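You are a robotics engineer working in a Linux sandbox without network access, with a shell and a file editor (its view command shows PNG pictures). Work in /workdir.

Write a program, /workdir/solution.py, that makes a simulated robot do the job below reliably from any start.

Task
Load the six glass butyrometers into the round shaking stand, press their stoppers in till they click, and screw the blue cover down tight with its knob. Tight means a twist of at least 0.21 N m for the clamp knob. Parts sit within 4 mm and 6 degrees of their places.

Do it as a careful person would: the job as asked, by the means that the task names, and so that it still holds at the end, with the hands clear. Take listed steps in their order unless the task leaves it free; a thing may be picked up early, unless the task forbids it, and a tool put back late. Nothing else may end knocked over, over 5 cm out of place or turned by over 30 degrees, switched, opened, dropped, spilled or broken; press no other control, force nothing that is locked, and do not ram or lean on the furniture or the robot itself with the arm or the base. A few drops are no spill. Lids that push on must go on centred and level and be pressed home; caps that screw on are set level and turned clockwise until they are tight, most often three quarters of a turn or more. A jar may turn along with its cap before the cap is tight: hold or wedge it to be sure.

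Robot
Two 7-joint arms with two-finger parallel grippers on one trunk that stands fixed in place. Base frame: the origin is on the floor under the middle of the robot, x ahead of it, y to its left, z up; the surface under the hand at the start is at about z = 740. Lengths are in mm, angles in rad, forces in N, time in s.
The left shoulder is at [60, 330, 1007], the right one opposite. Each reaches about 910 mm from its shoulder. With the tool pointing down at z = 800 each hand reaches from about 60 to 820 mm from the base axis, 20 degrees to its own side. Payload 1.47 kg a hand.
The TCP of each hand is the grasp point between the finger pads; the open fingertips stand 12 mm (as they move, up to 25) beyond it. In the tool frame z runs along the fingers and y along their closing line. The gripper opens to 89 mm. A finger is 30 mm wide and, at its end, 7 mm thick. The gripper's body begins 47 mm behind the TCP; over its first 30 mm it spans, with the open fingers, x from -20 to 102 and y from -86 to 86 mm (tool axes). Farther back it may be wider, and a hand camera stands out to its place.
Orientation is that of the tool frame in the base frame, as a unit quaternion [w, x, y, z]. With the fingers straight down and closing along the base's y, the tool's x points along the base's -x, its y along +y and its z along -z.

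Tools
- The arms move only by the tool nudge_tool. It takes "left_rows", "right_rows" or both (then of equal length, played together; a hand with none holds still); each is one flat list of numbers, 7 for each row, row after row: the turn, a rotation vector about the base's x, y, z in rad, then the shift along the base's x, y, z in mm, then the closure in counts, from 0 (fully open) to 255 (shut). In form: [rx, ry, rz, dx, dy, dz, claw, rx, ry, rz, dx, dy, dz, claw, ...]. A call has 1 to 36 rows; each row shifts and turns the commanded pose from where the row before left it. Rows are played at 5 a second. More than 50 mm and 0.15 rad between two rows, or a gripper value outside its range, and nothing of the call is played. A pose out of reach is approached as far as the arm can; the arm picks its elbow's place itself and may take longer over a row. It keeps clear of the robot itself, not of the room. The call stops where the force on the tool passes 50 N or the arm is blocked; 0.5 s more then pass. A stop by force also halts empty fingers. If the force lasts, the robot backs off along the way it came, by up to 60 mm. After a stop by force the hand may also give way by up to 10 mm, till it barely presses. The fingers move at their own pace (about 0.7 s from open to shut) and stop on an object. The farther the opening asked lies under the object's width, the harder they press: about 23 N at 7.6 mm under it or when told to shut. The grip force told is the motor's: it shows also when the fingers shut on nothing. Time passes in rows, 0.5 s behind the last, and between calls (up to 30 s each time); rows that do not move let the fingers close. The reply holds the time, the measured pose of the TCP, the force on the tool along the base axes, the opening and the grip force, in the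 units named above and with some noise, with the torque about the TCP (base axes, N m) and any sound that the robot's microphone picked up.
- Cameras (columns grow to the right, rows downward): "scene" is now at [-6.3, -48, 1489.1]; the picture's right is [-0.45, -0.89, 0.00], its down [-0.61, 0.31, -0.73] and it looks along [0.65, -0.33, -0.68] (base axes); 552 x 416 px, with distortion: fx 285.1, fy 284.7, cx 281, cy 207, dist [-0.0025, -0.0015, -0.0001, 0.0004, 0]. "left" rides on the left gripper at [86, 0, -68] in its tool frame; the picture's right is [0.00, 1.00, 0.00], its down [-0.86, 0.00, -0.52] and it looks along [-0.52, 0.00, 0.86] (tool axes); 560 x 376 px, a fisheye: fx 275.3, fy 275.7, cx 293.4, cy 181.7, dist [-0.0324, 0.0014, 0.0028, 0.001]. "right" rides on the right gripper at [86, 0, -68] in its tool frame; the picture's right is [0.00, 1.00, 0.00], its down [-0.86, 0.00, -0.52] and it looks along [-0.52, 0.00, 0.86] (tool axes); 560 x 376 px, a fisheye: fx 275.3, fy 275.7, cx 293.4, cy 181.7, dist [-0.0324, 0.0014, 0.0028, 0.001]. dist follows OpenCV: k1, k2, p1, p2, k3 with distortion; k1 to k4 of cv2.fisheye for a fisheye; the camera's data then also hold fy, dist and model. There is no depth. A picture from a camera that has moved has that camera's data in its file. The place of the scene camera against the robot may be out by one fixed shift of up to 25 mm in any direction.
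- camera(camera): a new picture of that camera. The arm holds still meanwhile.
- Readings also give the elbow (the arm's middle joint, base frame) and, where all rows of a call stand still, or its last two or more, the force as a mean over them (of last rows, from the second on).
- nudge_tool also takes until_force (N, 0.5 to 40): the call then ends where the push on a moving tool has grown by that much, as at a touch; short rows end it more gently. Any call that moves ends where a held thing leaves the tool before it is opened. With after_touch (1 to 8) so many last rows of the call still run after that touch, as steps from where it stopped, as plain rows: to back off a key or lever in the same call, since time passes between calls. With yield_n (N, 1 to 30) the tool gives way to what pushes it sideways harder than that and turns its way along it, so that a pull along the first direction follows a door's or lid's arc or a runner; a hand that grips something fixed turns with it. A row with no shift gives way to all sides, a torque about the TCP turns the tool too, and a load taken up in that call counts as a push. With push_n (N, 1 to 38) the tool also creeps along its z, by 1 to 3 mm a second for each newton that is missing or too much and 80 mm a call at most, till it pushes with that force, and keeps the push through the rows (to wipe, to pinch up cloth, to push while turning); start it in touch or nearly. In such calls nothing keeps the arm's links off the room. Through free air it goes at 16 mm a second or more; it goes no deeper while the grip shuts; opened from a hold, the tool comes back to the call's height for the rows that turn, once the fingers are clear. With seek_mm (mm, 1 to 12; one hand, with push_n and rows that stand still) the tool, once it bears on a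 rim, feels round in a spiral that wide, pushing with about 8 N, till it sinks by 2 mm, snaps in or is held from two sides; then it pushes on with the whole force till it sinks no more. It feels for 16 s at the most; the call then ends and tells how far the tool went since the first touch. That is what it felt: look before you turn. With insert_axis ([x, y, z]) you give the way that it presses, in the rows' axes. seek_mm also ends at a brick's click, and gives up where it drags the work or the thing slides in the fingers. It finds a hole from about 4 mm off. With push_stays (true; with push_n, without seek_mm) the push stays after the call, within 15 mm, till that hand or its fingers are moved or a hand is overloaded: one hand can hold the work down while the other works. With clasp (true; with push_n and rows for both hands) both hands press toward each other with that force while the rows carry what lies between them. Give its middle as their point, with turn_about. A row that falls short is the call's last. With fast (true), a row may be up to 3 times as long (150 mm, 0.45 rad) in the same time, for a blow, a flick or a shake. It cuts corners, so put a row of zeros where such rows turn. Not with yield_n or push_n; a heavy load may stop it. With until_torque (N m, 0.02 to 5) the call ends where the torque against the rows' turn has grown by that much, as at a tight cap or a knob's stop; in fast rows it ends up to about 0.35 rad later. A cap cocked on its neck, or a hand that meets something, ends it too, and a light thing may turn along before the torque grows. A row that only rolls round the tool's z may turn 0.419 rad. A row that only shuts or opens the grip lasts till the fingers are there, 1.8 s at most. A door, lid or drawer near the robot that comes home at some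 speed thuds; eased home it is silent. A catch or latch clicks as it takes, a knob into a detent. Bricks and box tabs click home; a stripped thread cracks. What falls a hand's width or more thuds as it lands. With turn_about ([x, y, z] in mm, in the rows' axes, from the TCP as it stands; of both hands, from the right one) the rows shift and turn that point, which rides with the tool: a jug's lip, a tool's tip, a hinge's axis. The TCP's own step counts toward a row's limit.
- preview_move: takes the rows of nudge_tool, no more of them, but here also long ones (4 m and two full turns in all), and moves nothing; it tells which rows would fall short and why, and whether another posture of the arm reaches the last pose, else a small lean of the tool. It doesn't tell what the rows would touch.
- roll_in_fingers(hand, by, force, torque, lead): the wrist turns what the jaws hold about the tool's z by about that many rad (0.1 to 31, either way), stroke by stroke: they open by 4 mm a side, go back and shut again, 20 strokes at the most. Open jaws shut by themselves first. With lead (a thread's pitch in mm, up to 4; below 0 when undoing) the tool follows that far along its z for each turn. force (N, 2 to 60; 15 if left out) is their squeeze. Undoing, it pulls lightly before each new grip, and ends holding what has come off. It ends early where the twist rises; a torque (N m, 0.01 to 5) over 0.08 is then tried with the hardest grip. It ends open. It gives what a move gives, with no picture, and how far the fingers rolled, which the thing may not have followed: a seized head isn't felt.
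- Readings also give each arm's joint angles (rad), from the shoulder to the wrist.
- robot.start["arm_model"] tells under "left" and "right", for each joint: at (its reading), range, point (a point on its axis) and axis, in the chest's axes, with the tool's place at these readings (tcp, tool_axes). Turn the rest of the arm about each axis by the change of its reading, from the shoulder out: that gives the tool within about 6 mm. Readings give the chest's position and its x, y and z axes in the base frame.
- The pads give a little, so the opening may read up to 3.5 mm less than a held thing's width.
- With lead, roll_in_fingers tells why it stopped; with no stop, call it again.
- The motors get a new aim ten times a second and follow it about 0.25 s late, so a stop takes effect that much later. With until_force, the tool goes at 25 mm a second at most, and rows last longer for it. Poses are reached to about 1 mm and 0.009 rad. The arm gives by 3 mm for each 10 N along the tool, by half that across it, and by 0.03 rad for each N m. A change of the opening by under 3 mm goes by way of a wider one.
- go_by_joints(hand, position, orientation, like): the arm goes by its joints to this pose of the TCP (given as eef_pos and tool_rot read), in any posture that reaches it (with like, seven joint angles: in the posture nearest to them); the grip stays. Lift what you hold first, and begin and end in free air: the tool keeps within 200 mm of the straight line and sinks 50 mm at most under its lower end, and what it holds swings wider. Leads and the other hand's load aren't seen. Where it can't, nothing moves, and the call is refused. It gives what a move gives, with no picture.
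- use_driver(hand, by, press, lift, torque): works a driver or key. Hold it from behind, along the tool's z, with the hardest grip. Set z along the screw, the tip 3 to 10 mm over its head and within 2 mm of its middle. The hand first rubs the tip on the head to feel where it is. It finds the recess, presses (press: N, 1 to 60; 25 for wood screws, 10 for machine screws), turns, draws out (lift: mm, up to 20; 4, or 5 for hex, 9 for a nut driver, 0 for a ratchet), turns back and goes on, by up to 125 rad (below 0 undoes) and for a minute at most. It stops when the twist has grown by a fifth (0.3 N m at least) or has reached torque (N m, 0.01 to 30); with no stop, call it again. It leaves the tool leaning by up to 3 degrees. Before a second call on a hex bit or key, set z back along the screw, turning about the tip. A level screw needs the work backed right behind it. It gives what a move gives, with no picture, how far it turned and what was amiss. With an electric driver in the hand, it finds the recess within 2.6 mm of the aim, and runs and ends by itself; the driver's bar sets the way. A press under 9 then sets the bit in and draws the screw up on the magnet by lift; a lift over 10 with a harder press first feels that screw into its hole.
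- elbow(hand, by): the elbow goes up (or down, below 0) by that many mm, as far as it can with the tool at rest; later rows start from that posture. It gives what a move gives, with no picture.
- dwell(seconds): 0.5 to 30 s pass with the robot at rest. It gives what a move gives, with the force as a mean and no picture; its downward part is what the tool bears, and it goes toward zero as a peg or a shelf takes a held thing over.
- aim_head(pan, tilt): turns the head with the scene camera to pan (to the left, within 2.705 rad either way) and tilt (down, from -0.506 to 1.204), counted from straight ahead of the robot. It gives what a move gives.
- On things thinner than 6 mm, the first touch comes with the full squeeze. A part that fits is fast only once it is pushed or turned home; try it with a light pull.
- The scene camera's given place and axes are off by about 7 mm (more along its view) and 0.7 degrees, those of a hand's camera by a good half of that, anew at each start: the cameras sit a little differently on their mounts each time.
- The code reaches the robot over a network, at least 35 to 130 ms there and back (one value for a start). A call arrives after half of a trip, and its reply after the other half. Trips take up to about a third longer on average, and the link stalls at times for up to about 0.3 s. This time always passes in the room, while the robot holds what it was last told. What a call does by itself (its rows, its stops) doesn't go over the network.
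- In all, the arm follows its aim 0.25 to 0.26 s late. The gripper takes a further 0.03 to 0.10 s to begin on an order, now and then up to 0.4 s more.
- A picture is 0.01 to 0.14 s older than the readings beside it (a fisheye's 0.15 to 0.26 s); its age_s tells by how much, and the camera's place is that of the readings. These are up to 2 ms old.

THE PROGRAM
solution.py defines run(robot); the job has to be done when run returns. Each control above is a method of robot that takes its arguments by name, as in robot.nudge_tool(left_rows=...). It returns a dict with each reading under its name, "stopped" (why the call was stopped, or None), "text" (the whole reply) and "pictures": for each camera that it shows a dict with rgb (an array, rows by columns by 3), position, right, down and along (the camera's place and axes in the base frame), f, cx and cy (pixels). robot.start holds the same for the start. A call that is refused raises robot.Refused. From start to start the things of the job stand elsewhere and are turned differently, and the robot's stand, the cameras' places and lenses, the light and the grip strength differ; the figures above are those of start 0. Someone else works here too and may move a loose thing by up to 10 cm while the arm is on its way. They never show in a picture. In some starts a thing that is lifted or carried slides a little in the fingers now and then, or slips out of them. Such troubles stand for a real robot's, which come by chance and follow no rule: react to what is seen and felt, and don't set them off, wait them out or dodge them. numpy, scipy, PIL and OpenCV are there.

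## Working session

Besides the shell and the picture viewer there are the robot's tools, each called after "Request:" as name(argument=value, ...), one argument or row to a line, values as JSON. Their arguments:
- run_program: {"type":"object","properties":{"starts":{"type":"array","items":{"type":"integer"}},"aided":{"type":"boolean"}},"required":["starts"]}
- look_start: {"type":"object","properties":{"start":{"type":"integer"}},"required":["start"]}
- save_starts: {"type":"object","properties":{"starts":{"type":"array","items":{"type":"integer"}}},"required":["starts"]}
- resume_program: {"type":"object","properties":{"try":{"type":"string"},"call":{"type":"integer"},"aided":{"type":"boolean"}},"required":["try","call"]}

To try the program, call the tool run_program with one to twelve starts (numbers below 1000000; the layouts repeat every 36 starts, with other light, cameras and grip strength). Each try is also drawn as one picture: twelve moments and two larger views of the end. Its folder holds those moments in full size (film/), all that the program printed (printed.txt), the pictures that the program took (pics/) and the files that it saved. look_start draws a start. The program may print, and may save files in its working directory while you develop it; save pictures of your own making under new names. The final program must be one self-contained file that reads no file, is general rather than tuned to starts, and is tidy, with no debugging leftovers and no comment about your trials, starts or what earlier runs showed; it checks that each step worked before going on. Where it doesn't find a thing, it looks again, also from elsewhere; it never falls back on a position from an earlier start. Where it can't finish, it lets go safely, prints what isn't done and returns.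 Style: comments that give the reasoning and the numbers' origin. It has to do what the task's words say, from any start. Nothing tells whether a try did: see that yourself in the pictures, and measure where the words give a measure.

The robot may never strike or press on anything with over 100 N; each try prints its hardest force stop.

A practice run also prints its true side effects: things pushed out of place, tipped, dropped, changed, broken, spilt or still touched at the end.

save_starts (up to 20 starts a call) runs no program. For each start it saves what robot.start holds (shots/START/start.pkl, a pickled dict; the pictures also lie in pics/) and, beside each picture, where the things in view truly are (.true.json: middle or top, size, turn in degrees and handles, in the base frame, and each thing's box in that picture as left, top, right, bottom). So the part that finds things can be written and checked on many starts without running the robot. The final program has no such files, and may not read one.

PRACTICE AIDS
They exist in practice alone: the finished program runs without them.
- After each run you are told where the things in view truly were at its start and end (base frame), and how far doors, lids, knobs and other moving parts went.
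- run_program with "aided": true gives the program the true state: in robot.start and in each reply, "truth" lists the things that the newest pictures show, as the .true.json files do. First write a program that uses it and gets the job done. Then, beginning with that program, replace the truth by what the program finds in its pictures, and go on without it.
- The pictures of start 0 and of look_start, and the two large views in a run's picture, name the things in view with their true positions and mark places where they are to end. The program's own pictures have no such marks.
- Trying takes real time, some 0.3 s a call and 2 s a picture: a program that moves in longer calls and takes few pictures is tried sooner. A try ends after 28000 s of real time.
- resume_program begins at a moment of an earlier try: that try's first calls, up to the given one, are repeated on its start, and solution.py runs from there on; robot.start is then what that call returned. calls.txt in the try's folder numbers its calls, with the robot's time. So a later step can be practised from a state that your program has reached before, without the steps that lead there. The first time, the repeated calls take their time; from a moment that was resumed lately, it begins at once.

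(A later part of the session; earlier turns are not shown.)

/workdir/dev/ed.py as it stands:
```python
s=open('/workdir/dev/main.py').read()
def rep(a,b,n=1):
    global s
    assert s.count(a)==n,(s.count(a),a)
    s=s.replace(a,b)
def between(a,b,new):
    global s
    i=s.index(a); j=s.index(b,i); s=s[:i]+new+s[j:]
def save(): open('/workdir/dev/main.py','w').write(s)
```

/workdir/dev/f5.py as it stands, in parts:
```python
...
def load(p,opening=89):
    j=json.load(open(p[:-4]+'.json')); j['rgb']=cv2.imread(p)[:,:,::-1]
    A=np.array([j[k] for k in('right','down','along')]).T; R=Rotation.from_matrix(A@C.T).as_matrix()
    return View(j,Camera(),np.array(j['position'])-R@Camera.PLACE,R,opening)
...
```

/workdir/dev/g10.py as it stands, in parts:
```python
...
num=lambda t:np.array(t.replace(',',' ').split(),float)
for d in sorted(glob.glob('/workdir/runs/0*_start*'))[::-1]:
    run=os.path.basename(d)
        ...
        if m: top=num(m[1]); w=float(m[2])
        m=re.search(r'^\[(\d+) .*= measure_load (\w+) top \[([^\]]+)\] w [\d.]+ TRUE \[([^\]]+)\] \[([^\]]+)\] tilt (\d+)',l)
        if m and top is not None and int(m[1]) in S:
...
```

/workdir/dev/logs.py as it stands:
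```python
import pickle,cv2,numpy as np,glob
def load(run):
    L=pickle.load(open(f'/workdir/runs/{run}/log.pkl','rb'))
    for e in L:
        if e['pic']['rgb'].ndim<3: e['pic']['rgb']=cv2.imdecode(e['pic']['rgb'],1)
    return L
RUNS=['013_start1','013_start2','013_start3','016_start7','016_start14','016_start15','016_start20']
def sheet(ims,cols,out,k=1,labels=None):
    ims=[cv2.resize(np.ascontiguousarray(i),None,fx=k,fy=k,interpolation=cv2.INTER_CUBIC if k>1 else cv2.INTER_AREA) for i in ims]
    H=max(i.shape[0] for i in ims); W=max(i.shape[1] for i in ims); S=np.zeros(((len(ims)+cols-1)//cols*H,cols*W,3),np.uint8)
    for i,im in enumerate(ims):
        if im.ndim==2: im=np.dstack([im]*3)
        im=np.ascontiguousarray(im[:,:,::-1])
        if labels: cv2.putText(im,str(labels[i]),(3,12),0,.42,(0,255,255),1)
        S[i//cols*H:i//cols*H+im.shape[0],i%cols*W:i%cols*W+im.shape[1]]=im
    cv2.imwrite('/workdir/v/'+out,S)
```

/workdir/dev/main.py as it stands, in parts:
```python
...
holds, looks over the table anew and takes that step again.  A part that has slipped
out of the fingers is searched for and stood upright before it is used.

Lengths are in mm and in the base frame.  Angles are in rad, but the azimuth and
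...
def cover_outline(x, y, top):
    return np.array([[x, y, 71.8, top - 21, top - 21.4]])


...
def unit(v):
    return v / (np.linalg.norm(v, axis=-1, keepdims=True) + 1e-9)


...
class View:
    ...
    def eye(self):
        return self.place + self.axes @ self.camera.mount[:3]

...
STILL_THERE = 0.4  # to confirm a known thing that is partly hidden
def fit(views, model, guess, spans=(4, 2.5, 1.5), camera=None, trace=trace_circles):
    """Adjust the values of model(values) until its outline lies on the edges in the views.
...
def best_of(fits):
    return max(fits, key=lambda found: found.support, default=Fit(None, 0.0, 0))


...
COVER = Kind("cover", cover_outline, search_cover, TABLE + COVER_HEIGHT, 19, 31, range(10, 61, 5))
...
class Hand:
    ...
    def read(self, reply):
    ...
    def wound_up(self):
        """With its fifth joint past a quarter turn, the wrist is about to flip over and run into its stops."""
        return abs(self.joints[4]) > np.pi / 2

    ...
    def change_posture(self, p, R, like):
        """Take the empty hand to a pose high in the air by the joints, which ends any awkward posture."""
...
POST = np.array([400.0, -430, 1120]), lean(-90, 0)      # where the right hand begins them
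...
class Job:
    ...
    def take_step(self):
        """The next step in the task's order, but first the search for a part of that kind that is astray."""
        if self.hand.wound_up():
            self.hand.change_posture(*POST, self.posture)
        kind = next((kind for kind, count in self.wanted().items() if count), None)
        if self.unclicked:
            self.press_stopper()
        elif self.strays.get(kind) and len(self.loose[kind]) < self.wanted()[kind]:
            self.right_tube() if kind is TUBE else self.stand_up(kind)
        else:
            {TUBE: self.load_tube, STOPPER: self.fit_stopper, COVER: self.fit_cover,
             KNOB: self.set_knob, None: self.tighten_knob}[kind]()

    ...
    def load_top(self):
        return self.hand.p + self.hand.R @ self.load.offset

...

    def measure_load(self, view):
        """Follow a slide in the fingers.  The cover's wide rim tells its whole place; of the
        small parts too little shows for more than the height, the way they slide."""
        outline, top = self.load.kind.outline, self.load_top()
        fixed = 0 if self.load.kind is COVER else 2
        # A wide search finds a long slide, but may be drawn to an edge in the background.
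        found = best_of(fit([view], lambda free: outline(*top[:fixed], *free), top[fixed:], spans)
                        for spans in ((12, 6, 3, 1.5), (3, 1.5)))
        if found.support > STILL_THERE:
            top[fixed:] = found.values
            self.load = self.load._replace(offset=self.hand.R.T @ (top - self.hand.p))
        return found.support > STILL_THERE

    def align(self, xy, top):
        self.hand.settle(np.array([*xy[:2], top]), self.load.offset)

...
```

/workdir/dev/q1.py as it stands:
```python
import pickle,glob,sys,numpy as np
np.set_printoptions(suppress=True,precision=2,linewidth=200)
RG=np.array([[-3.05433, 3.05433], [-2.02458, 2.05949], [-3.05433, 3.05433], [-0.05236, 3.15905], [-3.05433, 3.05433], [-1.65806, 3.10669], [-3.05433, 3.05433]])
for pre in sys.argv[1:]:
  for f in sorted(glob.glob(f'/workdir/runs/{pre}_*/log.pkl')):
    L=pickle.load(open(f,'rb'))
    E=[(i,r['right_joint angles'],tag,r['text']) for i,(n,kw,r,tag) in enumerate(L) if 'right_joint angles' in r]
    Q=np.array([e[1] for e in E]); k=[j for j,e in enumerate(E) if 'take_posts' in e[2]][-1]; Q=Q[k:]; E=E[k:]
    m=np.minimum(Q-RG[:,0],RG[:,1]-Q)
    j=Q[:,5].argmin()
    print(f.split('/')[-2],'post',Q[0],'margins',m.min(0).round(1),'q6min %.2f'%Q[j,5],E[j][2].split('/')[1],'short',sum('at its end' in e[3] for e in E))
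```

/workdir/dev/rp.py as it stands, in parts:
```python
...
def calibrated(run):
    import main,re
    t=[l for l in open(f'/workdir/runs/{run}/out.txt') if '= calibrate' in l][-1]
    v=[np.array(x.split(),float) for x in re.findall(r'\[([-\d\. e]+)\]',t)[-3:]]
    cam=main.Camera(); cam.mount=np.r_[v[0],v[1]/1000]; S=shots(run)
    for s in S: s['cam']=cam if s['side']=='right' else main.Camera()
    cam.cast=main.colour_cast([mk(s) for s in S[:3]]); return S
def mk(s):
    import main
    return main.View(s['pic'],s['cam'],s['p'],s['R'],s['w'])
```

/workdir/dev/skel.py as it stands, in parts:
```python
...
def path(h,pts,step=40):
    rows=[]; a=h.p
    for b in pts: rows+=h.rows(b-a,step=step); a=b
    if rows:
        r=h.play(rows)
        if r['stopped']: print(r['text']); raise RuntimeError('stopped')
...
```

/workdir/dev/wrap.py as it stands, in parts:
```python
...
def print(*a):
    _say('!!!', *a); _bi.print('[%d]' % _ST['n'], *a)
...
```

```bash
cd /workdir/dev && cp main.py main_v8.py && python - <<'EOF'
exec(open('ed.py').read())
between('    def measure_load(self, view):','    def align(self', '''    def measure_load(self, view):
        """Follow a slide in the fingers.  The cover's wide rim tells its whole place.  Of the
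        small parts too little shows for more than a shift across the line of sight."""
        outline, top = self.load.kind.outline, self.load_top()
        # That shift is shared by variances: they slide down by some 3 mm, and are gripped to 1 mm.
        shift = unit(np.cross(self.hand.R[:, 1], top - view.eye) * [1, 1, 9])
        ways = np.eye(3) if self.load.kind is COVER else shift[None]
        # A wide search finds a long slide, but may be drawn to an edge in the background.
        found = best_of(fit([view], lambda free: outline(*(top + free @ ways)), np.zeros(len(ways)), spans)
                        for spans in ((12, 6, 3, 1.5), (3, 1.5)))
        if found.support > STILL_THERE:
            self.load = self.load._replace(offset=self.hand.R.T @ (top + found.values @ ways - self.hand.p))
        return found.support > STILL_THERE

''')
save()
EOF
cat > g11.py <<'EOF'
from rp import *
import main,re,os
from main import *
num=lambda t:np.array(t.replace(',',' ').split(),float)
n=0; worst=0
for d in sorted(glob.glob('/workdir/runs/0*_start*'))[::-1]:
    run=os.path.basename(d)
    if not os.path.exists(d+'/log.pkl') or not os.path.exists(d+'/out.txt') or int(run[:3])<28: continue
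    T=open(d+'/out.txt').read().split('\n')
    if not any('= calibrate' in l for l in T) or not any('measure_load' in l and 'TRUE' in l for l in T): continue
    try: S={s['i']:s for s in calibrated(run)}
    except Exception as e: continue
    top=None
    for l in T:
        m=re.search(r'= (?:carry|lower) \w+ top \[([^\]]+)\] w ([\d.]+)',l)
        if m: top=num(m[1]); w=float(m[2])
        m=re.search(r'^\[(\d+) .*= measure_load (\w+) top \[([^\]]+)\] w [\d.]+ TRUE \[([^\]]+)\] \[([^\]]+)\] tilt (\d+)',l)
        if m and top is not None and int(m[1]) in S:
            ft=num(m[5]); h=ft[1]-ft[0]
            if w>24 and h>=27:
                v=mk(S[int(m[1])])
                for off in ([0,0,0],[3,-2,5]):
                    t=top+off
                    a=best_of(fit([v],lambda x:cover_outline(*x),t,sp) for sp in ((12,6,3,1.5),(3,1.5)))
                    b=best_of(fit([v],lambda x:cover_outline(*(t+x)),np.zeros(3),sp) for sp in ((12,6,3,1.5),(3,1.5)))
                    e=np.abs(a.values-t-b.values).max(); n+=1; worst=max(worst,e)
                    if e>0.3: print(run,m[1],off,e,a.support,b.support)
            top=None
    if n>150: break
print(n,worst)
EOF
timeout 500 python g11.py; python q1.py 054 05[0-3] 04[0-6] | cut -c1-200
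```

```text
154 0.003549277649788074
054_start18 post [-0.62 -0.41  0.25  2.    0.1   1.55  1.18] margins [0.4 0.8 1.2 0.6 0.9 1.3 0.4] q6min 0.08 fit_stopper short 0
054_start19 post [-0.81 -0.45  0.39  2.    0.16  1.56  1.11] margins [0.2 0.7 1.2 0.3 1.1 1.2 0.7] q6min -0.18 load_tube short 0
054_start2 post [-0.7  -0.43  0.31  2.    0.13  1.55  1.15] margins [0.  0.8 0.9 0.6 1.5 1.3 0.3] q6min 0.21 survey short 0
054_start21 post [-0.56 -0.41  0.21  1.99  0.08  1.55  1.2 ] margins [0.2 0.8 0.9 0.6 1.6 1.2 0.3] q6min -0.34 fit_cover short 0
054_start27 post [-0.7  -0.43  0.31  2.    0.13  1.55  1.15] margins [0.2 0.8 1.1 0.6 1.7 1.1 1.3] q6min -0.19 load_tube short 0
054_start34 post [-0.64 -0.42  0.26  1.99  0.1   1.55  1.17] margins [-0.   0.8  0.6  0.6  1.3  1.3  0.4] q6min -0.31 fit_cover short 4
054_start5 post [-0.84 -0.45  0.41  2.    0.18  1.56  1.1 ] margins [0.2 0.7 1.2 0.5 1.8 1.1 1.5] q6min -0.18 load_tube short 0
054_start8 post [-0.56 -0.41  0.21  1.99  0.08  1.55  1.2 ] margins [0.1 0.9 1.  0.6 1.5 1.3 1.1] q6min 0.02 load_tube short 0Traceback (most recent call last):
  File "/workdir/dev/q1.py", line 8, in <module>
    Q=np.array([e[1] for e in E]); k=[j for j,e in enumerate(E) if 'take_posts' in e[2]][-1]; Q=Q[k:]; E=E[k:]
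                                     ~~~~~~~~~~~~~~~~~~~~~~~~~~~~~~~~~~~~~~~~~~~~~~~~~~~^^^^
IndexError: list index out of range
```

```bash
cd /workdir/dev && python - <<'EOF'
import pickle,glob,numpy as np
np.set_printoptions(suppress=True,precision=2,linewidth=200)
for f in sorted(glob.glob('/workdir/runs/0[2-5]*_*/log.pkl')):
    try: L=pickle.load(open(f,'rb'))
    except Exception as e: continue
    E=[(i,r['right_joint angles'],tag,r['text']) for i,(n,kw,r,tag) in enumerate(L) if 'right_joint angles' in r]
    if len(E)<300: continue
    Q=np.array([e[1] for e in E])
    j,k=Q[:,0].argmin(),Q[:,0].argmax()
    print(f.split('/')[-2],'j1 min %.2f'%Q[j,0],E[j][2].split('/')[1:3],'max %.2f'%Q[k,0],E[k][2].split('/')[1:3],'j3 %.2f %.2f'%(Q[:,2].min(),Q[:,2].max()),'short',sum('at its end' in e[3] for e in E))
EOF
```

```text
020_start10 j1 min -2.68 ['load_tube', 'carry_tube'] max 0.24 ['set_knob', 'pick'] j3 -0.41 2.13 short 0
020_start11 j1 min -2.62 ['load_tube', 'carry_tube'] max 0.15 ['set_knob', 'screw_down'] j3 -0.33 2.08 short 0
020_start12 j1 min -2.86 ['load_tube', 'carry_tube'] max 0.13 ['set_knob', 'screw_down'] j3 -0.45 2.32 short 0
020_start13 j1 min -2.90 ['load_tube', 'carry_tube'] max -0.30 ['survey'] j3 0.10 2.27 short 0
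020_start17 j1 min -2.68 ['fit_stopper', 'carry'] max 0.27 ['set_knob', 'pick'] j3 -0.42 2.20 short 0
020_start18 j1 min -2.76 ['load_tube', 'carry_tube'] max -0.29 ['survey'] j3 0.07 2.38 short 0
020_start19 j1 min -2.82 ['survey', 'calibrate'] max 0.23 ['set_knob', 'set_down'] j3 -0.46 2.11 short 0
020_start21 j1 min -2.95 ['load_tube', 'lower_tube'] max -0.24 ['survey'] j3 -0.04 2.29 short 0
020_start22 j1 min -2.99 ['set_knob', 'carry'] max -0.45 ['survey'] j3 0.19 2.65 short 0
020_start23 j1 min -2.72 ['load_tube', 'carry_tube'] max -0.35 ['survey'] j3 0.12 2.36 short 0
020_start24 j1 min -2.84 ['load_tube', 'carry_tube'] max 0.21 ['set_knob', 'screw_down'] j3 -0.41 2.68 short 0
024_start2 j1 min -2.76 ['survey', 'calibrate'] max -0.41 ['survey'] j3 0.17 2.24 short 0
024_start26 j1 min -2.90 ['load_tube', 'carry_tube'] max 0.62 ['set_knob', 'pick'] j3 -0.65 2.22 short 0
024_start27 j1 min -2.83 ['survey', 'calibrate'] max -0.41 ['survey'] j3 0.18 2.47 short 0
024_start29 j1 min -2.68 ['load_tube', 'lower_tube'] max -0.37 ['survey'] j3 0.09 2.29 short 0
024_start3 j1 min -2.87 ['load_tube', 'carry_tube'] max 0.32 ['set_knob', 'pick'] j3 -0.45 2.25 short 0
024_start30 j1 min -2.73 ['fit_stopper', 'carry'] max 0.21 ['set_knob', 'screw_down'] j3 -0.44 2.17 short 0
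024_start31 j1 min -2.67 ['load_tube', 'lower_tube'] max 0.18 ['set_knob', 'screw_down'] j3 -0.41 2.14 short 0
024_start32 j1 min -2.75 ['survey', 'calibrate'] max 0.18 ['set_knob', 'screw_down'] j3 -0.43 2.62 short 0
024_start33 j1 min -2.64 ['load_tube', 'pick'] max -0.40 ['survey'] j3 0.05 2.61 short 0
024_start34 j1 min -2.95 ['load_tube', 'lower_tube'] max -0.35 ['survey'] j3 0.13 2.46 short 0
024_start35 j1 min -2.76 ['set_knob', 'carry'] max -0.41 ['survey'] j3 0.10 2.61 short 0
024_start4 j1 min -2.66 ['survey', 'calibrate'] max 0.22 ['set_knob', 'screw_down'] j3 -0.41 2.10 short 0
026_start0 j1 min -2.71 ['load_tube'] max -0.33 ['survey'] j3 0.02 2.15 short 0
026_start14 j1 min -2.92 ['survey', 'calibrate'] max -0.37 ['survey'] j3 0.14 2.25 short 0
026_start16 j1 min -2.67 ['load_tube', 'lower_tube'] max -0.03 ['fit_stopper', 'carry'] j3 -0.13 2.14 short 0
026_start8 j1 min -2.97 ['survey', 'calibrate'] max -0.25 ['survey'] j3 0.06 2.36 short 0
027_start0 j1 min -2.71 ['load_tube'] max -0.30 ['survey'] j3 0.00 2.46 short 0
027_start14 j1 min -3.05 ['set_knob', 'screw_down'] max -0.37 ['survey'] j3 0.14 2.28 short 0
027_start16 j1 min -2.73 ['set_knob', 'carry'] max -0.24 ['survey', 'calibrate'] j3 -0.13 2.46 short 0
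027_start20 j1 min -3.04 ['set_knob', 'carry'] max -0.60 ['survey'] j3 0.26 2.09 short 0
027_start22 j1 min -2.90 ['survey', 'calibrate'] max -0.44 ['survey'] j3 0.18 2.27 short 0
027_start25 j1 min -2.89 ['survey', 'calibrate'] max -0.62 ['survey'] j3 0.29 2.31 short 0
027_start5 j1 min -3.06 ['load_tube', 'carry_tube'] max -0.58 ['survey'] j3 0.23 2.06 short 0
027_start8 j1 min -2.95 ['survey', 'calibrate'] max -0.24 ['survey'] j3 0.05 2.10 short 0
028_start11 j1 min -3.04 ['right_tube', 'set_down'] max -0.38 ['survey', 'calibrate'] j3 0.02 2.12 short 0
028_start12 j1 min -2.89 ['survey', 'calibrate'] max -0.28 ['fit_stopper', 'pick'] j3 0.01 2.53 short 0
028_start22 j1 min -2.89 ['survey', 'calibrate'] max -0.44 ['survey'] j3 0.18 3.08 short 4
028_start25 j1 min -2.94 ['load_tube', 'lower_tube'] max -0.62 ['survey'] j3 0.28 2.78 short 0
028_start5 j1 min -2.88 ['stand_up'] max -0.42 ['fit_stopper', 'pick'] j3 0.23 2.44 short 0
028_start9 j1 min -3.06 ['survey'] max -0.35 ['survey'] j3 0.13 2.02 short 0
029_start22 j1 min -2.92 ['survey', 'calibrate'] max 0.78 ['set_knob', 'pick'] j3 -0.82 2.16 short 0
029_start25 j1 min -2.97 ['set_knob', 'carry'] max -0.63 ['survey'] j3 0.29 2.22 short 0
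029_start7 j1 min -2.89 ['stand_up', 'set_down'] max -0.36 ['survey'] j3 0.13 2.34 short 0
034_start36 j1 min -2.69 ['load_tube'] max 0.20 ['set_knob', 'screw_down'] j3 -0.43 1.97 short 0
034_start37 j1 min -2.73 ['survey', 'calibrate'] max 0.19 ['set_knob', 'set_down'] j3 -0.30 2.20 short 0
034_start38 j1 min -2.71 ['load_tube', 'carry_tube'] max 0.15 ['set_knob', 'screw_down'] j3 -0.42 2.07 short 0
034_start39 j1 min -2.96 ['load_tube', 'carry_tube'] max 0.94 ['set_knob', 'pick'] j3 -0.96 2.27 short 0
034_start40 j1 min -2.65 ['survey', 'calibrate'] max -0.35 ['survey'] j3 0.13 2.52 short 0
034_start41 j1 min -2.88 ['survey', 'calibrate'] max 0.12 ['set_knob', 'screw_down'] j3 -0.44 2.60 short 0
034_start42 j1 min -2.78 ['load_tube', 'carry_tube'] max 0.21 ['set_knob', 'screw_down'] j3 -0.43 2.20 short 0
034_start43 j1 min -2.72 ['load_tube', 'lower_tube'] max 0.16 ['set_knob', 'screw_down'] j3 -0.42 2.06 short 0
034_start44 j1 min -2.94 ['survey', 'calibrate'] max 0.16 ['set_knob', 'set_down'] j3 -0.45 2.37 short 0
034_start45 j1 min -2.93 ['fit_stopper', 'carry'] max 0.10 ['set_knob', 'screw_down'] j3 -0.43 2.67 short 0
034_start50 j1 min -3.00 ['set_knob'] max -0.38 ['survey'] j3 0.15 2.52 short 0
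034_start58 j1 min -3.00 ['set_knob', 'carry'] max -0.54 ['survey'] j3 0.25 2.61 short 0
041_start122 j1 min -2.92 ['survey', 'calibrate'] max 1.34 ['free_hand', 'change_posture'] j3 -2.54 2.09 short 5
054_start18 j1 min -2.68 ['survey', 'calibrate'] max 0.44 ['fit_stopper', 'carry'] j3 -0.41 1.89 short 0
054_start19 j1 min -2.85 ['survey', 'calibrate'] max 0.69 ['free_hand', 'set_down'] j3 -0.47 1.90 short 0
054_start2 j1 min -3.04 [] max 0.26 ['fit_cover', 'stopper_heights'] j3 -0.39 2.17 short 0
054_start21 j1 min -2.83 [] max 0.46 ['fit_stopper', 'carry'] j3 -0.45 2.13 short 0
054_start27 j1 min -2.85 ['survey', 'calibrate'] max 0.63 ['fit_cover', 'carry'] j3 -1.00 1.92 short 0
054_start34 j1 min -2.77 ['survey', 'calibrate'] max 3.07 ['survey', 'change_posture'] j3 -2.50 2.16 short 4
054_start5 j1 min -2.87 ['survey', 'calibrate'] max 1.16 ['set_knob', 'pick'] j3 -1.36 1.89 short 0
054_start8 j1 min -2.96 ['survey', 'calibrate'] max 0.54 ['set_knob', 'pick'] j3 -0.47 2.02 short 0
```

```bash
cd /workdir/dev && python - <<'EOF'
exec(open('ed.py').read())
rep('''        if self.hand.wound_up():
            self.hand.change_posture(*POST, self.posture)
        kind = next''','''        # The work needs the first joint up to about 1.2 rad; beyond that the shoulder swings over into its stop.
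        if self.hand.wound_up() or self.hand.joints[0] > 1.2:
            self.hand.change_posture(*POST, self.posture)
        kind = next''')
rep('''out of the fingers is searched for and stood upright before it is used.
''','''out of the fingers is searched for and stood upright before it is used, and a cover
that is hard to reach is first drawn nearer over the table.
''')
save()
EOF
cd .. && cp dev/main.py solution.py && python -m pyflakes solution.py 2>&1 | head; python - <<'EOF'
import ast,re
src=open('/workdir/solution.py').read(); t=ast.parse(src)
names=[n.name for n in ast.walk(t) if isinstance(n,(ast.FunctionDef,ast.ClassDef))]
for n in t.body:
    if isinstance(n,ast.Assign):
        for x in ast.walk(n.targets[0]):
            if isinstance(x,ast.Name): names.append(x.id)
print([n for n in names if len(re.findall(r'\b'+n+r'\b',src))<2], max(map(len,src.split('\n'))))
import sys; sys.path.insert(0,'/workdir'); import solution
EOF
```

```text
python3.13: No module named pyflakes
[] 120
```

Request:
run_program(
  starts=[144,145,146,147,148,149,150,151,152,153,154,155],
)

```text
start 144: the program ran to its end; ended at 795 s after 470 calls; force stops 0; side effects: none; picture: runs/055_start144/film.png
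truly, at the start (base frame, mm): shaking stand middle [655.0, -402.0, 865.0], turned -162.0 degrees; butyrometer middle [502.0, -446.0, 841.0], turned -135.0 degrees; butyrometer middle [442.0, -506.0, 841.0], turned -135.0 degrees; butyrometer middle [555.0, -499.0, 841.0], turned -135.0 degrees; butyrometer middle [495.0, -559.0, 841.0], turned -135.0 degrees; butyrometer middle [608.0, -552.0, 841.0], turned -135.0 degrees; butyrometer middle [548.0, -612.0, 841.0], turned -135.0 degrees; stand cover middle [850.0, -271.0, 755.0], turned -125.0 degrees; rubber stopper middle [646.0, -172.0, 759.0], turned -135.0 degrees; rubber stopper middle [688.0, -130.0, 759.0], turned -135.0 degrees; rubber stopper middle [682.0, -209.0, 759.0], turned -135.0 degrees; rubber stopper middle [725.0, -166.0, 759.0], turned -135.0 degrees; rubber stopper middle [719.0, -246.0, 759.0], turned -135.0 degrees; rubber stopper middle [762.0, -203.0, 759.0], turned -135.0 degrees; clamp knob middle [778.0, -122.0, 751.0], turned -125.0 degrees
truly, at the end (base frame, mm): shaking stand middle [655.0, -402.0, 865.0], turned -162.0 degrees; butyrometer middle [606.0, -417.0, 841.0], turned -154.0 degrees; butyrometer middle [705.0, -386.0, 841.0], turned -115.0 degrees; butyrometer middle [618.0, -367.0, 841.0], turned -105.0 degrees; butyrometer middle [666.0, -352.0, 841.0], turned -165.0 degrees; butyrometer middle [644.0, -452.0, 841.0], turned -94.0 degrees; stand cover middle [656.0, -402.0, 960.0], turned -102.0 degrees; rubber stopper middle [644.0, -452.0, 937.0], turned -95.0 degrees; rubber stopper middle [606.0, -417.0, 937.0], turned -169.0 degrees; rubber stopper middle [694.0, -437.0, 937.0], turned -175.0 degrees; rubber stopper middle [618.0, -367.0, 937.0], turned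 -125.0 degrees; rubber stopper middle [705.0, -386.0, 937.0], turned -135.0 degrees; rubber stopper middle [666.0, -352.0, 937.0], turned -170.0 degrees; clamp knob middle [655.0, -402.0, 987.0], turned -109.0 degrees
Done: six butyrometers loaded and stoppered, the cover on and its knob tight.

start 145: the program ran to its end; ended at 1002 s after 618 calls; force stops 0; side effects: none; picture: runs/055_start145/film.png
truly, at the start (base frame, mm): shaking stand middle [664.0, -402.0, 865.0], turned -121.0 degrees; butyrometer middle [502.0, -446.0, 841.0], turned -135.0 degrees; butyrometer middle [442.0, -506.0, 841.0], turned -135.0 degrees; butyrometer middle [555.0, -499.0, 841.0], turned -135.0 degrees; butyrometer middle [495.0, -559.0, 841.0], turned -135.0 degrees; butyrometer middle [608.0, -552.0, 841.0], turned -135.0 degrees; butyrometer middle [548.0, -612.0, 841.0], turned -135.0 degrees; stand cover middle [838.0, -294.0, 755.0], turned -146.0 degrees; rubber stopper middle [646.0, -172.0, 759.0], turned -135.0 degrees; rubber stopper middle [688.0, -130.0, 759.0], turned -135.0 degrees; rubber stopper middle [682.0, -209.0, 759.0], turned -135.0 degrees; rubber stopper middle [725.0, -166.0, 759.0], turned -135.0 degrees; rubber stopper middle [762.0, -203.0, 759.0], turned -135.0 degrees; clamp knob middle [818.0, -116.0, 751.0], turned -129.0 degrees
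truly, at the end (base frame, mm): shaking stand middle [664.0, -402.0, 865.0], turned -121.0 degrees; butyrometer middle [639.0, -356.0, 841.0], turned -125.0 degrees; butyrometer middle [637.0, -446.0, 841.0], turned -108.0 degrees; butyrometer middle [691.0, -356.0, 841.0], turned -75.0 degrees; butyrometer middle [689.0, -446.0, 841.0], turned -173.0 degrees; butyrometer middle [716.0, -402.0, 841.0], turned -125.0 degrees; butyrometer middle [612.0, -401.0, 841.0], turned -176.0 degrees; stand cover middle [664.0, -402.0, 960.0], turned -122.0 degrees; rubber stopper middle [637.0, -446.0, 937.0], turned -116.0 degrees; rubber stopper middle [612.0, -401.0, 937.0], turned -175.0 degrees; rubber stopper middle [689.0, -446.0, 937.0], turned 175.0 degrees; rubber stopper middle [639.0, -356.0, 937.0], turned -136.0 degrees; rubber stopper middle [716.0, -403.0, 937.0], turned -145.0 degrees; rubber stopper middle [691.0, -356.0, 937.0], turned -175.0 degrees; clamp knob middle [664.0, -402.0, 987.0], turned -102.0 degrees
Trouble: stopped in row 5 (right hand): the held thing left the tool; the commanded pose is now the measured one
Done: six butyrometers loaded and stoppered, the cover on and its knob tight.

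start 146: the program ran to its end; ended at 775 s after 425 calls; force stops 0; side effects: none; picture: runs/055_start146/film.png
truly, at the start (base frame, mm): shaking stand middle [662.0, -412.0, 865.0], turned -162.0 degrees; butyrometer middle [502.0, -446.0, 841.0], turned -135.0 degrees; butyrometer middle [442.0, -506.0, 841.0], turned -135.0 degrees; butyrometer middle [555.0, -499.0, 841.0], turned -135.0 degrees; butyrometer middle [495.0, -559.0, 841.0], turned -135.0 degrees; butyrometer middle [608.0, -552.0, 841.0], turned -135.0 degrees; butyrometer middle [548.0, -612.0, 841.0], turned -135.0 degrees; stand cover middle [891.0, -294.0, 755.0], turned -132.0 degrees; rubber stopper middle [646.0, -172.0, 759.0], turned -135.0 degrees; rubber stopper middle [688.0, -130.0, 759.0], turned -135.0 degrees; rubber stopper middle [682.0, -209.0, 759.0], turned -135.0 degrees; rubber stopper middle [725.0, -166.0, 759.0], turned -135.0 degrees; rubber stopper middle [719.0, -246.0, 759.0], turned -135.0 degrees; rubber stopper middle [762.0, -203.0, 759.0], turned -135.0 degrees; clamp knob middle [772.0, -104.0, 751.0], turned -114.0 degrees
truly, at the end (base frame, mm): shaking stand middle [662.0, -412.0, 865.0], turned -162.0 degrees; butyrometer middle [612.0, -427.0, 841.0], turned -155.0 degrees; butyrometer middle [711.0, -396.0, 841.0], turned -115.0 degrees; butyrometer middle [623.0, -377.0, 841.0], turned -105.0 degrees; butyrometer middle [672.0, -360.0, 841.0], turned -165.0 degrees; butyrometer middle [651.0, -463.0, 841.0], turned -94.0 degrees; stand cover middle [662.0, -412.0, 960.0], turned -102.0 degrees; rubber stopper middle [651.0, -463.0, 937.0], turned -95.0 degrees; rubber stopper middle [612.0, -427.0, 937.0],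 turned -155.0 degrees; rubber stopper middle [699.0, -446.0, 937.0], turned -175.0 degrees; rubber stopper middle [623.0, -377.0, 937.0], turned -125.0 degrees; rubber stopper middle [711.0, -396.0, 937.0], turned -135.0 degrees; rubber stopper middle [672.0, -360.0, 937.0], turned -175.0 degrees; clamp knob middle [662.0, -412.0, 987.0], turned -101.0 degrees
Done: six butyrometers loaded and stoppered, the cover on and its knob tight.

start 147: the program ran to its end; ended at 822 s after 479 calls; force stops 0; side effects: none; picture: runs/055_start147/film.png
truly, at the start (base frame, mm): shaking stand middle [675.0, -410.0, 865.0], turned -128.0 degrees; butyrometer middle [502.0, -446.0, 841.0], turned -135.0 degrees; butyrometer middle [442.0, -506.0, 841.0], turned -135.0 degrees; butyrometer middle [555.0, -499.0, 841.0], turned -135.0 degrees; butyrometer middle [495.0, -559.0, 841.0], turned -135.0 degrees; butyrometer middle [608.0, -552.0, 841.0], turned -135.0 degrees; butyrometer middle [548.0, -612.0, 841.0], turned -135.0 degrees; stand cover middle [856.0, -282.0, 755.0], turned -158.0 degrees; rubber stopper middle [646.0, -172.0, 759.0], turned -135.0 degrees; rubber stopper middle [688.0, -130.0, 759.0], turned -135.0 degrees; rubber stopper middle [682.0, -209.0, 759.0], turned -135.0 degrees; rubber stopper middle [725.0, -166.0, 759.0], turned -135.0 degrees; rubber stopper middle [719.0, -246.0, 759.0], turned -135.0 degrees; rubber stopper middle [762.0, -203.0, 759.0], turned -135.0 degrees; clamp knob middle [820.0, -113.0, 751.0], turned -148.0 degrees
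truly, at the end (base frame, mm): shaking stand middle [675.0, -410.0, 865.0], turned -128.0 degrees; butyrometer middle [656.0, -362.0, 841.0], turned -125.0 degrees; butyrometer middle [642.0, -451.0, 841.0], turned -125.0 degrees; butyrometer middle [707.0, -370.0, 841.0], turned -85.0 degrees; butyrometer middle [623.0, -402.0, 841.0], turned -72.0 degrees; stand cover middle [674.0, -411.0, 960.0], turned -128.0 degrees; rubber stopper middle [656.0, -362.0, 937.0], turned -145.0 degrees; rubber stopper middle [623.0, -402.0, 937.0], turned 175.0 degrees; rubber stopper middle [707.0, -370.0, 937.0], turned 175.0 degrees; rubber stopper middle [642.0, -451.0, 937.0], turned -106.0 degrees; rubber stopper middle [726.0, -418.0, 937.0], turned -135.0 degrees; rubber stopper middle [693.0, -459.0, 937.0], turned -145.0 degrees; clamp knob middle [675.0, -410.0, 987.0], turned -124.0 degrees
Trouble: the right hand doesn't get to its place
Done: six butyrometers loaded and stoppered, the cover on and its knob tight.

start 148: the program ran to its end; ended at 856 s after 494 calls; force stops 0; side effects: none; picture: runs/055_start148/film.png
truly, at the start (base frame, mm): shaking stand middle [663.0, -368.0, 865.0], turned -120.0 degrees; butyrometer middle [502.0, -446.0, 841.0], turned -135.0 degrees; butyrometer middle [442.0, -506.0, 841.0], turned -135.0 degrees; butyrometer middle [555.0, -499.0, 841.0], turned -135.0 degrees; butyrometer middle [495.0, -559.0, 841.0], turned -135.0 degrees; butyrometer middle [608.0, -552.0, 841.0], turned -135.0 degrees; butyrometer middle [548.0, -612.0, 841.0], turned -135.0 degrees; stand cover middle [883.0, -273.0, 755.0], turned -129.0 degrees; rubber stopper middle [646.0, -172.0, 759.0], turned -135.0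 degrees; rubber stopper middle [688.0, -130.0, 759.0], turned -135.0 degrees; rubber stopper middle [682.0, -209.0, 759.0], turned -135.0 degrees; rubber stopper middle [725.0, -166.0, 759.0], turned -135.0 degrees; rubber stopper middle [719.0, -246.0, 759.0], turned -135.0 degrees; rubber stopper middle [762.0, -203.0, 759.0], turned -135.0 degrees; clamp knob middle [758.0, -71.0, 751.0], turned -165.0 degrees
truly, at the end (base frame, mm): shaking stand middle [663.0, -368.0, 865.0], turned -120.0 degrees; butyrometer middle [716.0, -368.0, 841.0], turned -125.0 degrees; butyrometer middle [611.0, -368.0, 841.0], turned -175.0 degrees; butyrometer middle [688.0, -323.0, 841.0], turned -85.0 degrees; butyrometer middle [689.0, -413.0, 841.0], turned -176.0 degrees; butyrometer middle [637.0, -324.0, 841.0], turned -125.0 degrees; butyrometer middle [638.0, -414.0, 841.0], turned -113.0 degrees; stand cover middle [663.0, -369.0, 960.0], turned -118.0 degrees; rubber stopper middle [638.0, -414.0, 937.0], turned -131.0 degrees; rubber stopper middle [611.0, -369.0, 937.0], turned -175.0 degrees; rubber stopper middle [689.0, -413.0, 937.0], turned 175.0 degrees; rubber stopper middle [637.0, -324.0, 937.0], turned -135.0 degrees; rubber stopper middle [716.0, -368.0, 937.0], turned -86.0 degrees; rubber stopper middle [688.0, -323.0, 937.0], turned -175.0 degrees; clamp knob middle [663.0, -368.0, 987.0], turned -153.0 degrees
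Trouble: the knob is not where it was
Done: six butyrometers loaded and stoppered, the cover on and its knob tight.

start 149: the program ran to its end; ended at 906 s after 568 calls; force stops 0; side effects: none; picture: runs/055_start149/film.png
truly, at the start (base frame, mm): shaking stand middle [682.0, -418.0, 865.0], turned -157.0 degrees; butyrometer middle [502.0, -445.0, 841.0], turned -135.0 degrees; butyrometer middle [442.0, -506.0, 841.0], turned -135.0 degrees; butyrometer middle [555.0, -499.0, 841.0], turned -135.0 degrees; butyrometer middle [495.0, -559.0, 841.0], turned -135.0 degrees; butyrometer middle [608.0, -552.0, 841.0], turned -135.0 degrees; butyrometer middle [548.0, -612.0, 841.0], turned -135.0 degrees; stand cover middle [823.0, -291.0, 755.0], turned -138.0 degrees; rubber stopper middle [646.0, -172.0, 759.0], turned -135.0 degrees; rubber stopper middle [688.0, -129.0, 759.0], turned -135.0 degrees; rubber stopper middle [682.0, -209.0, 759.0], turned -135.0 degrees; rubber stopper middle [725.0, -166.0, 759.0], turned -135.0 degrees; rubber stopper middle [719.0, -245.0, 759.0], turned -135.0 degrees; rubber stopper middle [762.0, -203.0, 759.0], turned -135.0 degrees; clamp knob middle [903.0, -175.0, 751.0], turned -163.0 degrees
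truly, at the end (base frame, mm): shaking stand middle [682.0, -418.0, 865.0], turned -157.0 degrees; butyrometer middle [724.0, -448.0, 841.0], turned -56.0 degrees; butyrometer middle [634.0, -438.0, 841.0], turned -157.0 degrees; butyrometer middle [730.0, -397.0, 841.0], turned 174.0 degrees; butyrometer middle [640.0, -387.0, 841.0], turned -93.0 degrees; butyrometer middle [688.0, -366.0, 841.0], turned -152.0 degrees; butyrometer middle [676.0, -470.0, 841.0], turned -84.0 degrees; stand cover middle [681.0, -417.0, 960.0], turned -98.0 degrees; rubber stopper middle [688.0, -366.0, 937.0], turned -167.0 degrees; rubber stopper middle [640.0, -387.0, 937.0], turned -126.0 degrees; rubber stopper middle [730.0, -397.0, 937.0], turned -86.0 degrees; rubber stopper middle [634.0, -438.0, 937.0], turned -127.0 degrees; rubber stopper middle [724.0, -448.0, 937.0], turned -126.0 degrees; rubber stopper middle [676.0, -470.0, 937.0], turned -86.0 degrees; clamp knob middle [682.0, -418.0, 987.0], turned -168.0 degrees
Trouble: the butyrometer is not in the fingers
Done: six butyrometers loaded and stoppered, the cover on and its knob tight.

start 150: the program ran to its end; ended at 890 s after 510 calls; force stops 0; side effects: none; picture: runs/055_start150/film.png
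truly, at the start (base frame, mm): shaking stand middle [670.0, -383.0, 865.0], turned -142.0 degrees; butyrometer middle [502.0, -446.0, 841.0], turned -135.0 degrees; butyrometer middle [442.0, -506.0, 841.0], turned -135.0 degrees; butyrometer middle [555.0, -499.0, 841.0], turned -135.0 degrees; butyrometer middle [495.0, -559.0, 841.0], turned -135.0 degrees; butyrometer middle [608.0, -552.0, 841.0], turned -135.0 degrees; butyrometer middle [548.0, -612.0, 841.0], turned -135.0 degrees; stand cover middle [846.0, -298.0, 755.0], turned -128.0 degrees; rubber stopper middle [646.0, -172.0, 759.0], turned -135.0 degrees; rubber stopper middle [688.0, -130.0, 759.0], turned -135.0 degrees; rubber stopper middle [682.0, -209.0, 759.0], turned -135.0 degrees; rubber stopper middle [725.0, -166.0, 759.0], turned -135.0 degrees; rubber stopper middle [719.0, -246.0, 759.0], turned -135.0 degrees; rubber stopper middle [762.0, -203.0, 759.0], turned -135.0 degrees; clamp knob middle [770.0, -98.0, 751.0], turned -139.0 degrees
truly, at the end (base frame, mm): shaking stand middle [670.0, -383.0, 865.0], turned -142.0 degrees; butyrometer middle [662.0, -332.0, 841.0], turned -147.0 degrees; butyrometer middle [712.0, -351.0, 841.0], turned -96.0 degrees; butyrometer middle [622.0, -364.0, 841.0], turned -85.0 degrees; butyrometer middle [718.0, -402.0, 841.0], turned -135.0 degrees; butyrometer middle [629.0, -415.0, 841.0], turned -135.0 degrees; stand cover middle [671.0, -383.0, 960.0], turned -82.0 degrees; rubber stopper middle [662.0, -332.0, 937.0], turned -145.0 degrees; rubber stopper middle [622.0, -364.0, 937.0], turned -75.0 degrees; rubber stopper middle [712.0, -351.0, 937.0], turned -55.0 degrees; rubber stopper middle [629.0, -415.0, 937.0], turned -135.0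 degrees; rubber stopper middle [718.0, -402.0, 937.0], turned -105.0 degrees; rubber stopper middle [678.0, -435.0, 937.0], turned -76.0 degrees; clamp knob middle [670.0, -383.0, 987.0], turned -137.0 degrees
Done: six butyrometers loaded and stoppered, the cover on and its knob tight.

start 151: the program ran to its end; ended at 786 s after 432 calls; force stops 0; side effects: none; picture: runs/055_start151/film.png
truly, at the start (base frame, mm): shaking stand middle [661.0, -418.0, 865.0], turned -109.0 degrees; butyrometer middle [502.0, -446.0, 841.0], turned -135.0 degrees; butyrometer middle [442.0, -506.0, 841.0], turned -135.0 degrees; butyrometer middle [555.0, -499.0, 841.0], turned -135.0 degrees; butyrometer middle [495.0, -559.0, 841.0], turned -135.0 degrees; butyrometer middle [608.0, -552.0, 841.0], turned -135.0 degrees; butyrometer middle [548.0, -612.0, 841.0], turned -135.0 degrees; stand cover middle [900.0, -317.0, 755.0], turned -133.0 degrees; rubber stopper middle [646.0, -172.0, 759.0], turned -135.0 degrees; rubber stopper middle [688.0, -130.0, 759.0], turned -135.0 degrees; rubber stopper middle [682.0, -209.0, 759.0], turned -135.0 degrees; rubber stopper middle [725.0, -166.0, 759.0], turned -135.0 degrees; rubber stopper middle [719.0, -246.0, 759.0], turned -135.0 degrees; rubber stopper middle [762.0, -203.0, 759.0], turned -135.0 degrees; clamp knob middle [756.0, -100.0, 751.0], turned -169.0 degrees
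truly, at the end (base frame, mm): shaking stand middle [661.0, -418.0, 865.0], turned -109.0 degrees; butyrometer middle [695.0, -458.0, 841.0], turned -165.0 degrees; butyrometer middle [609.0, -428.0, 841.0], turned -164.0 degrees; butyrometer middle [713.0, -408.0, 841.0], turned -115.0 degrees; butyrometer middle [628.0, -378.0, 841.0], turned -116.0 degrees; butyrometer middle [678.0, -370.0, 841.0], turned -165.0 degrees; butyrometer middle [644.0, -466.0, 841.0], turned -95.0 degrees; stand cover middle [661.0, -418.0, 960.0], turned -110.0 degrees; rubber stopper middle [609.0, -428.0, 937.0], turned -165.0 degrees; rubber stopper middle [695.0, -458.0, 937.0], turned -175.0 degrees; rubber stopper middle [628.0, -378.0, 937.0], turned -143.0 degrees; rubber stopper middle [713.0, -408.0, 937.0], turned -142.0 degrees; rubber stopper middle [678.0, -370.0, 937.0], turned -165.0 degrees; clamp knob middle [661.0, -418.0, 987.0], turned -146.0 degrees
Done: six butyrometers loaded and stoppered, the cover on and its knob tight.

start 152: the program ran to its end; ended at 877 s after 538 calls; force stops 0; side effects: none; picture: runs/055_start152/film.png
truly, at the start (base frame, mm): shaking stand middle [681.0, -445.0, 865.0], turned -133.0 degrees; butyrometer middle [502.0, -446.0, 841.0], turned -135.0 degrees; butyrometer middle [442.0, -506.0, 841.0], turned -135.0 degrees; butyrometer middle [555.0, -499.0, 841.0], turned -135.0 degrees; butyrometer middle [495.0, -559.0, 841.0], turned -135.0 degrees; butyrometer middle [608.0, -552.0, 841.0], turned -135.0 degrees; butyrometer middle [548.0, -612.0, 841.0], turned -135.0 degrees; stand cover middle [866.0, -253.0, 755.0], turned -138.0 degrees; rubber stopper middle [646.0, -172.0,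 759.0], turned -135.0 degrees; rubber stopper middle [688.0, -130.0, 759.0], turned -135.0 degrees; rubber stopper middle [682.0, -209.0, 759.0], turned -135.0 degrees; rubber stopper middle [725.0, -166.0, 759.0], turned -135.0 degrees; rubber stopper middle [719.0, -246.0, 759.0], turned -135.0 degrees; rubber stopper middle [762.0, -203.0, 759.0], turned -135.0 degrees; clamp knob middle [731.0, -71.0, 751.0], turned -139.0 degrees
truly, at the end (base frame, mm): shaking stand middle [681.0, -445.0, 865.0], turned -133.0 degrees; butyrometer middle [666.0, -395.0, 841.0], turned -135.0 degrees; butyrometer middle [645.0, -483.0, 841.0], turned -123.0 degrees; butyrometer middle [731.0, -457.0, 841.0], turned -123.0 degrees; butyrometer middle [631.0, -433.0, 841.0], turned -75.0 degrees; butyrometer middle [717.0, -407.0, 841.0], turned -175.0 degrees; stand cover middle [681.0, -445.0, 960.0], turned -134.0 degrees; rubber stopper middle [666.0, -395.0, 937.0], turned -155.0 degrees; rubber stopper middle [631.0, -433.0, 937.0], turned -165.0 degrees; rubber stopper middle [717.0, -407.0, 937.0], turned -105.0 degrees; rubber stopper middle [645.0, -483.0, 937.0], turned -115.0 degrees; rubber stopper middle [731.0, -457.0, 937.0], turned -135.0 degrees; rubber stopper middle [696.0, -494.0, 937.0], turned -145.0 degrees; clamp knob middle [681.0, -445.0, 987.0], turned -124.0 degrees
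Done: six butyrometers loaded and stoppered, the cover on and its knob tight.

start 153: the program ran to its end; ended at 772 s after 457 calls; force stops 0; side effects: none; picture: runs/055_start153/film.png
truly, at the start (base frame, mm): shaking stand middle [691.0, -426.0, 865.0], turned -147.0 degrees; butyrometer middle [502.0, -446.0, 841.0], turned -135.0 degrees; butyrometer middle [442.0, -506.0, 841.0], turned -135.0 degrees; butyrometer middle [555.0, -499.0, 841.0], turned -135.0 degrees; butyrometer middle [495.0, -559.0, 841.0], turned -135.0 degrees; butyrometer middle [608.0, -552.0, 841.0], turned -135.0 degrees; butyrometer middle [548.0, -612.0, 841.0], turned -135.0 degrees; stand cover middle [867.0, -249.0, 755.0], turned -138.0 degrees; rubber stopper middle [646.0, -172.0, 759.0], turned -135.0 degrees; rubber stopper middle [688.0, -130.0, 759.0], turned -135.0 degrees; rubber stopper middle [682.0, -209.0, 759.0], turned -135.0 degrees; rubber stopper middle [725.0, -166.0, 759.0], turned -135.0 degrees; rubber stopper middle [719.0, -246.0, 759.0], turned -135.0 degrees; rubber stopper middle [762.0, -203.0, 759.0], turned -135.0 degrees; clamp knob middle [720.0, -91.0, 751.0], turned -136.0 degrees
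truly, at the end (base frame, mm): shaking stand middle [690.0, -426.0, 865.0], turned -148.0 degrees; butyrometer middle [688.0, -374.0, 841.0], turned -145.0 degrees; butyrometer middle [646.0, -454.0, 841.0], turned -145.0 degrees; butyrometer middle [736.0, -452.0, 841.0], turned -144.0 degrees; butyrometer middle [692.0, -479.0, 841.0], turned -85.0 degrees; butyrometer middle [734.0, -399.0, 841.0], turned 174.0 degrees; butyrometer middle [644.0, -402.0, 841.0], turned -86.0 degrees; stand cover middle [691.0, -426.0, 960.0], turned -148.0 degrees; rubber stopper middle [688.0, -374.0, 937.0], turned -145.0 degrees; rubber stopper middle [644.0, -402.0, 937.0], turned 174.0 degrees; rubber stopper middle [734.0, -399.0, 937.0], turned -126.0 degrees; rubber stopper middle [646.0, -454.0, 937.0], turned -136.0 degrees; rubber stopper middle [736.0, -451.0, 937.0], turned -136.0 degrees; rubber stopper middle [692.0, -479.0, 937.0], turned -86.0 degrees; clamp knob middle [690.0, -426.0, 987.0], turned -158.0 degrees
Done: six butyrometers loaded and stoppered, the cover on and its knob tight.

start 154: the program ran to its end; ended at 828 s after 435 calls; force stops 0; side effects: none; picture: runs/055_start154/film.png
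truly, at the start (base frame, mm): shaking stand middle [650.0, -379.0, 865.0], turned -145.0 degrees; butyrometer middle [502.0, -446.0, 841.0], turned -135.0 degrees; butyrometer middle [442.0, -506.0, 841.0], turned -135.0 degrees; butyrometer middle [555.0, -499.0, 841.0], turned -135.0 degrees; butyrometer middle [495.0, -559.0, 841.0], turned -135.0 degrees; butyrometer middle [608.0, -552.0, 841.0], turned -135.0 degrees; butyrometer middle [548.0, -612.0, 841.0], turned -135.0 degrees; stand cover middle [861.0, -286.0, 755.0], turned -135.0 degrees; rubber stopper middle [646.0, -172.0, 759.0], turned -135.0 degrees; rubber stopper middle [688.0, -130.0, 759.0], turned -135.0 degrees; rubber stopper middle [682.0, -209.0, 759.0], turned -135.0 degrees; rubber stopper middle [725.0, -166.0, 759.0], turned -135.0 degrees; rubber stopper middle [719.0, -246.0, 759.0], turned -135.0 degrees; rubber stopper middle [762.0, -203.0, 759.0], turned -135.0 degrees; clamp knob middle [798.0, -83.0, 751.0], turned -106.0 degrees
truly, at the end (base frame, mm): shaking stand middle [650.0, -379.0, 865.0], turned -144.0 degrees; butyrometer middle [646.0, -327.0, 841.0], turned -144.0 degrees; butyrometer middle [656.0, -430.0, 841.0], turned -75.0 degrees; butyrometer middle [693.0, -348.0, 841.0], turned -106.0 degrees; butyrometer middle [604.0, -357.0, 841.0], turned -85.0 degrees; butyrometer middle [698.0, -401.0, 841.0], turned -145.0 degrees; butyrometer middle [608.0, -409.0, 841.0], turned -135.0 degrees; stand cover middle [651.0, -379.0, 960.0], turned -85.0 degrees; rubber stopper middle [656.0, -430.0, 937.0], turned -55.0 degrees; rubber stopper middle [604.0, -357.0, 937.0], turned -115.0 degrees; rubber stopper middle [693.0, -348.0, 937.0], turned -55.0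 degrees; rubber stopper middle [608.0, -409.0, 937.0], turned -115.0 degrees; rubber stopper middle [698.0, -401.0, 937.0], turned -95.0 degrees; rubber stopper middle [646.0, -327.0, 937.0], turned -165.0 degrees; clamp knob middle [650.0, -379.0, 987.0], turned -86.0 degrees
Done: six butyrometers loaded and stoppered, the cover on and its knob tight.

start 155: the program ran to its end; ended at 854 s after 502 calls; force stops 0; side effects: none; picture: runs/055_start155/film.png
truly, at the start (base frame, mm): shaking stand middle [635.0, -390.0, 865.0], turned -124.0 degrees; butyrometer middle [502.0, -446.0, 841.0], turned -135.0 degrees; butyrometer middle [442.0, -506.0, 841.0], turned -135.0 degrees; butyrometer middle [555.0, -499.0, 841.0], turned -135.0 degrees; butyrometer middle [495.0, -559.0, 841.0], turned -135.0 degrees; butyrometer middle [608.0, -552.0, 841.0], turned -135.0 degrees; butyrometer middle [548.0, -612.0, 841.0], turned -135.0 degrees; stand cover middle [803.0, -306.0, 755.0], turned -134.0 degrees; rubber stopper middle [646.0, -172.0, 759.0], turned -135.0 degrees; rubber stopper middle [688.0, -130.0, 759.0], turned -135.0 degrees; rubber stopper middle [682.0, -209.0, 759.0], turned -135.0 degrees; rubber stopper middle [725.0, -166.0, 759.0], turned -135.0 degrees; rubber stopper middle [719.0, -246.0, 759.0], turned -135.0 degrees; rubber stopper middle [762.0, -203.0, 759.0], turned -135.0 degrees; clamp knob middle [813.0, -143.0, 751.0], turned -130.0 degrees
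truly, at the end (base frame, mm): shaking stand middle [635.0, -390.0, 865.0], turned -124.0 degrees; butyrometer middle [688.0, -394.0, 841.0], turned -134.0 degrees; butyrometer middle [583.0, -386.0, 841.0], turned -65.0 degrees; butyrometer middle [665.0, -348.0, 841.0], turned -85.0 degrees; butyrometer middle [658.0, -438.0, 841.0], turned 176.0 degrees; butyrometer middle [612.0, -343.0, 841.0], turned -125.0 degrees; butyrometer middle [606.0, -433.0, 841.0], turned -125.0 degrees; stand cover middle [635.0, -391.0, 960.0], turned -125.0 degrees; rubber stopper middle [665.0, -348.0, 937.0], turned 175.0 degrees; rubber stopper middle [583.0, -386.0, 937.0], turned -145.0 degrees; rubber stopper middle [658.0, -438.0, 937.0], turned 165.0 degrees; rubber stopper middle [612.0, -343.0, 937.0], turned -161.0 degrees; rubber stopper middle [688.0, -394.0, 937.0], turned -145.0 degrees; rubber stopper middle [606.0, -433.0, 937.0], turned -96.0 degrees; clamp knob middle [635.0, -390.0, 987.0], turned -100.0 degrees
Done: six butyrometers loaded and stoppered, the cover on and its knob tight.
```

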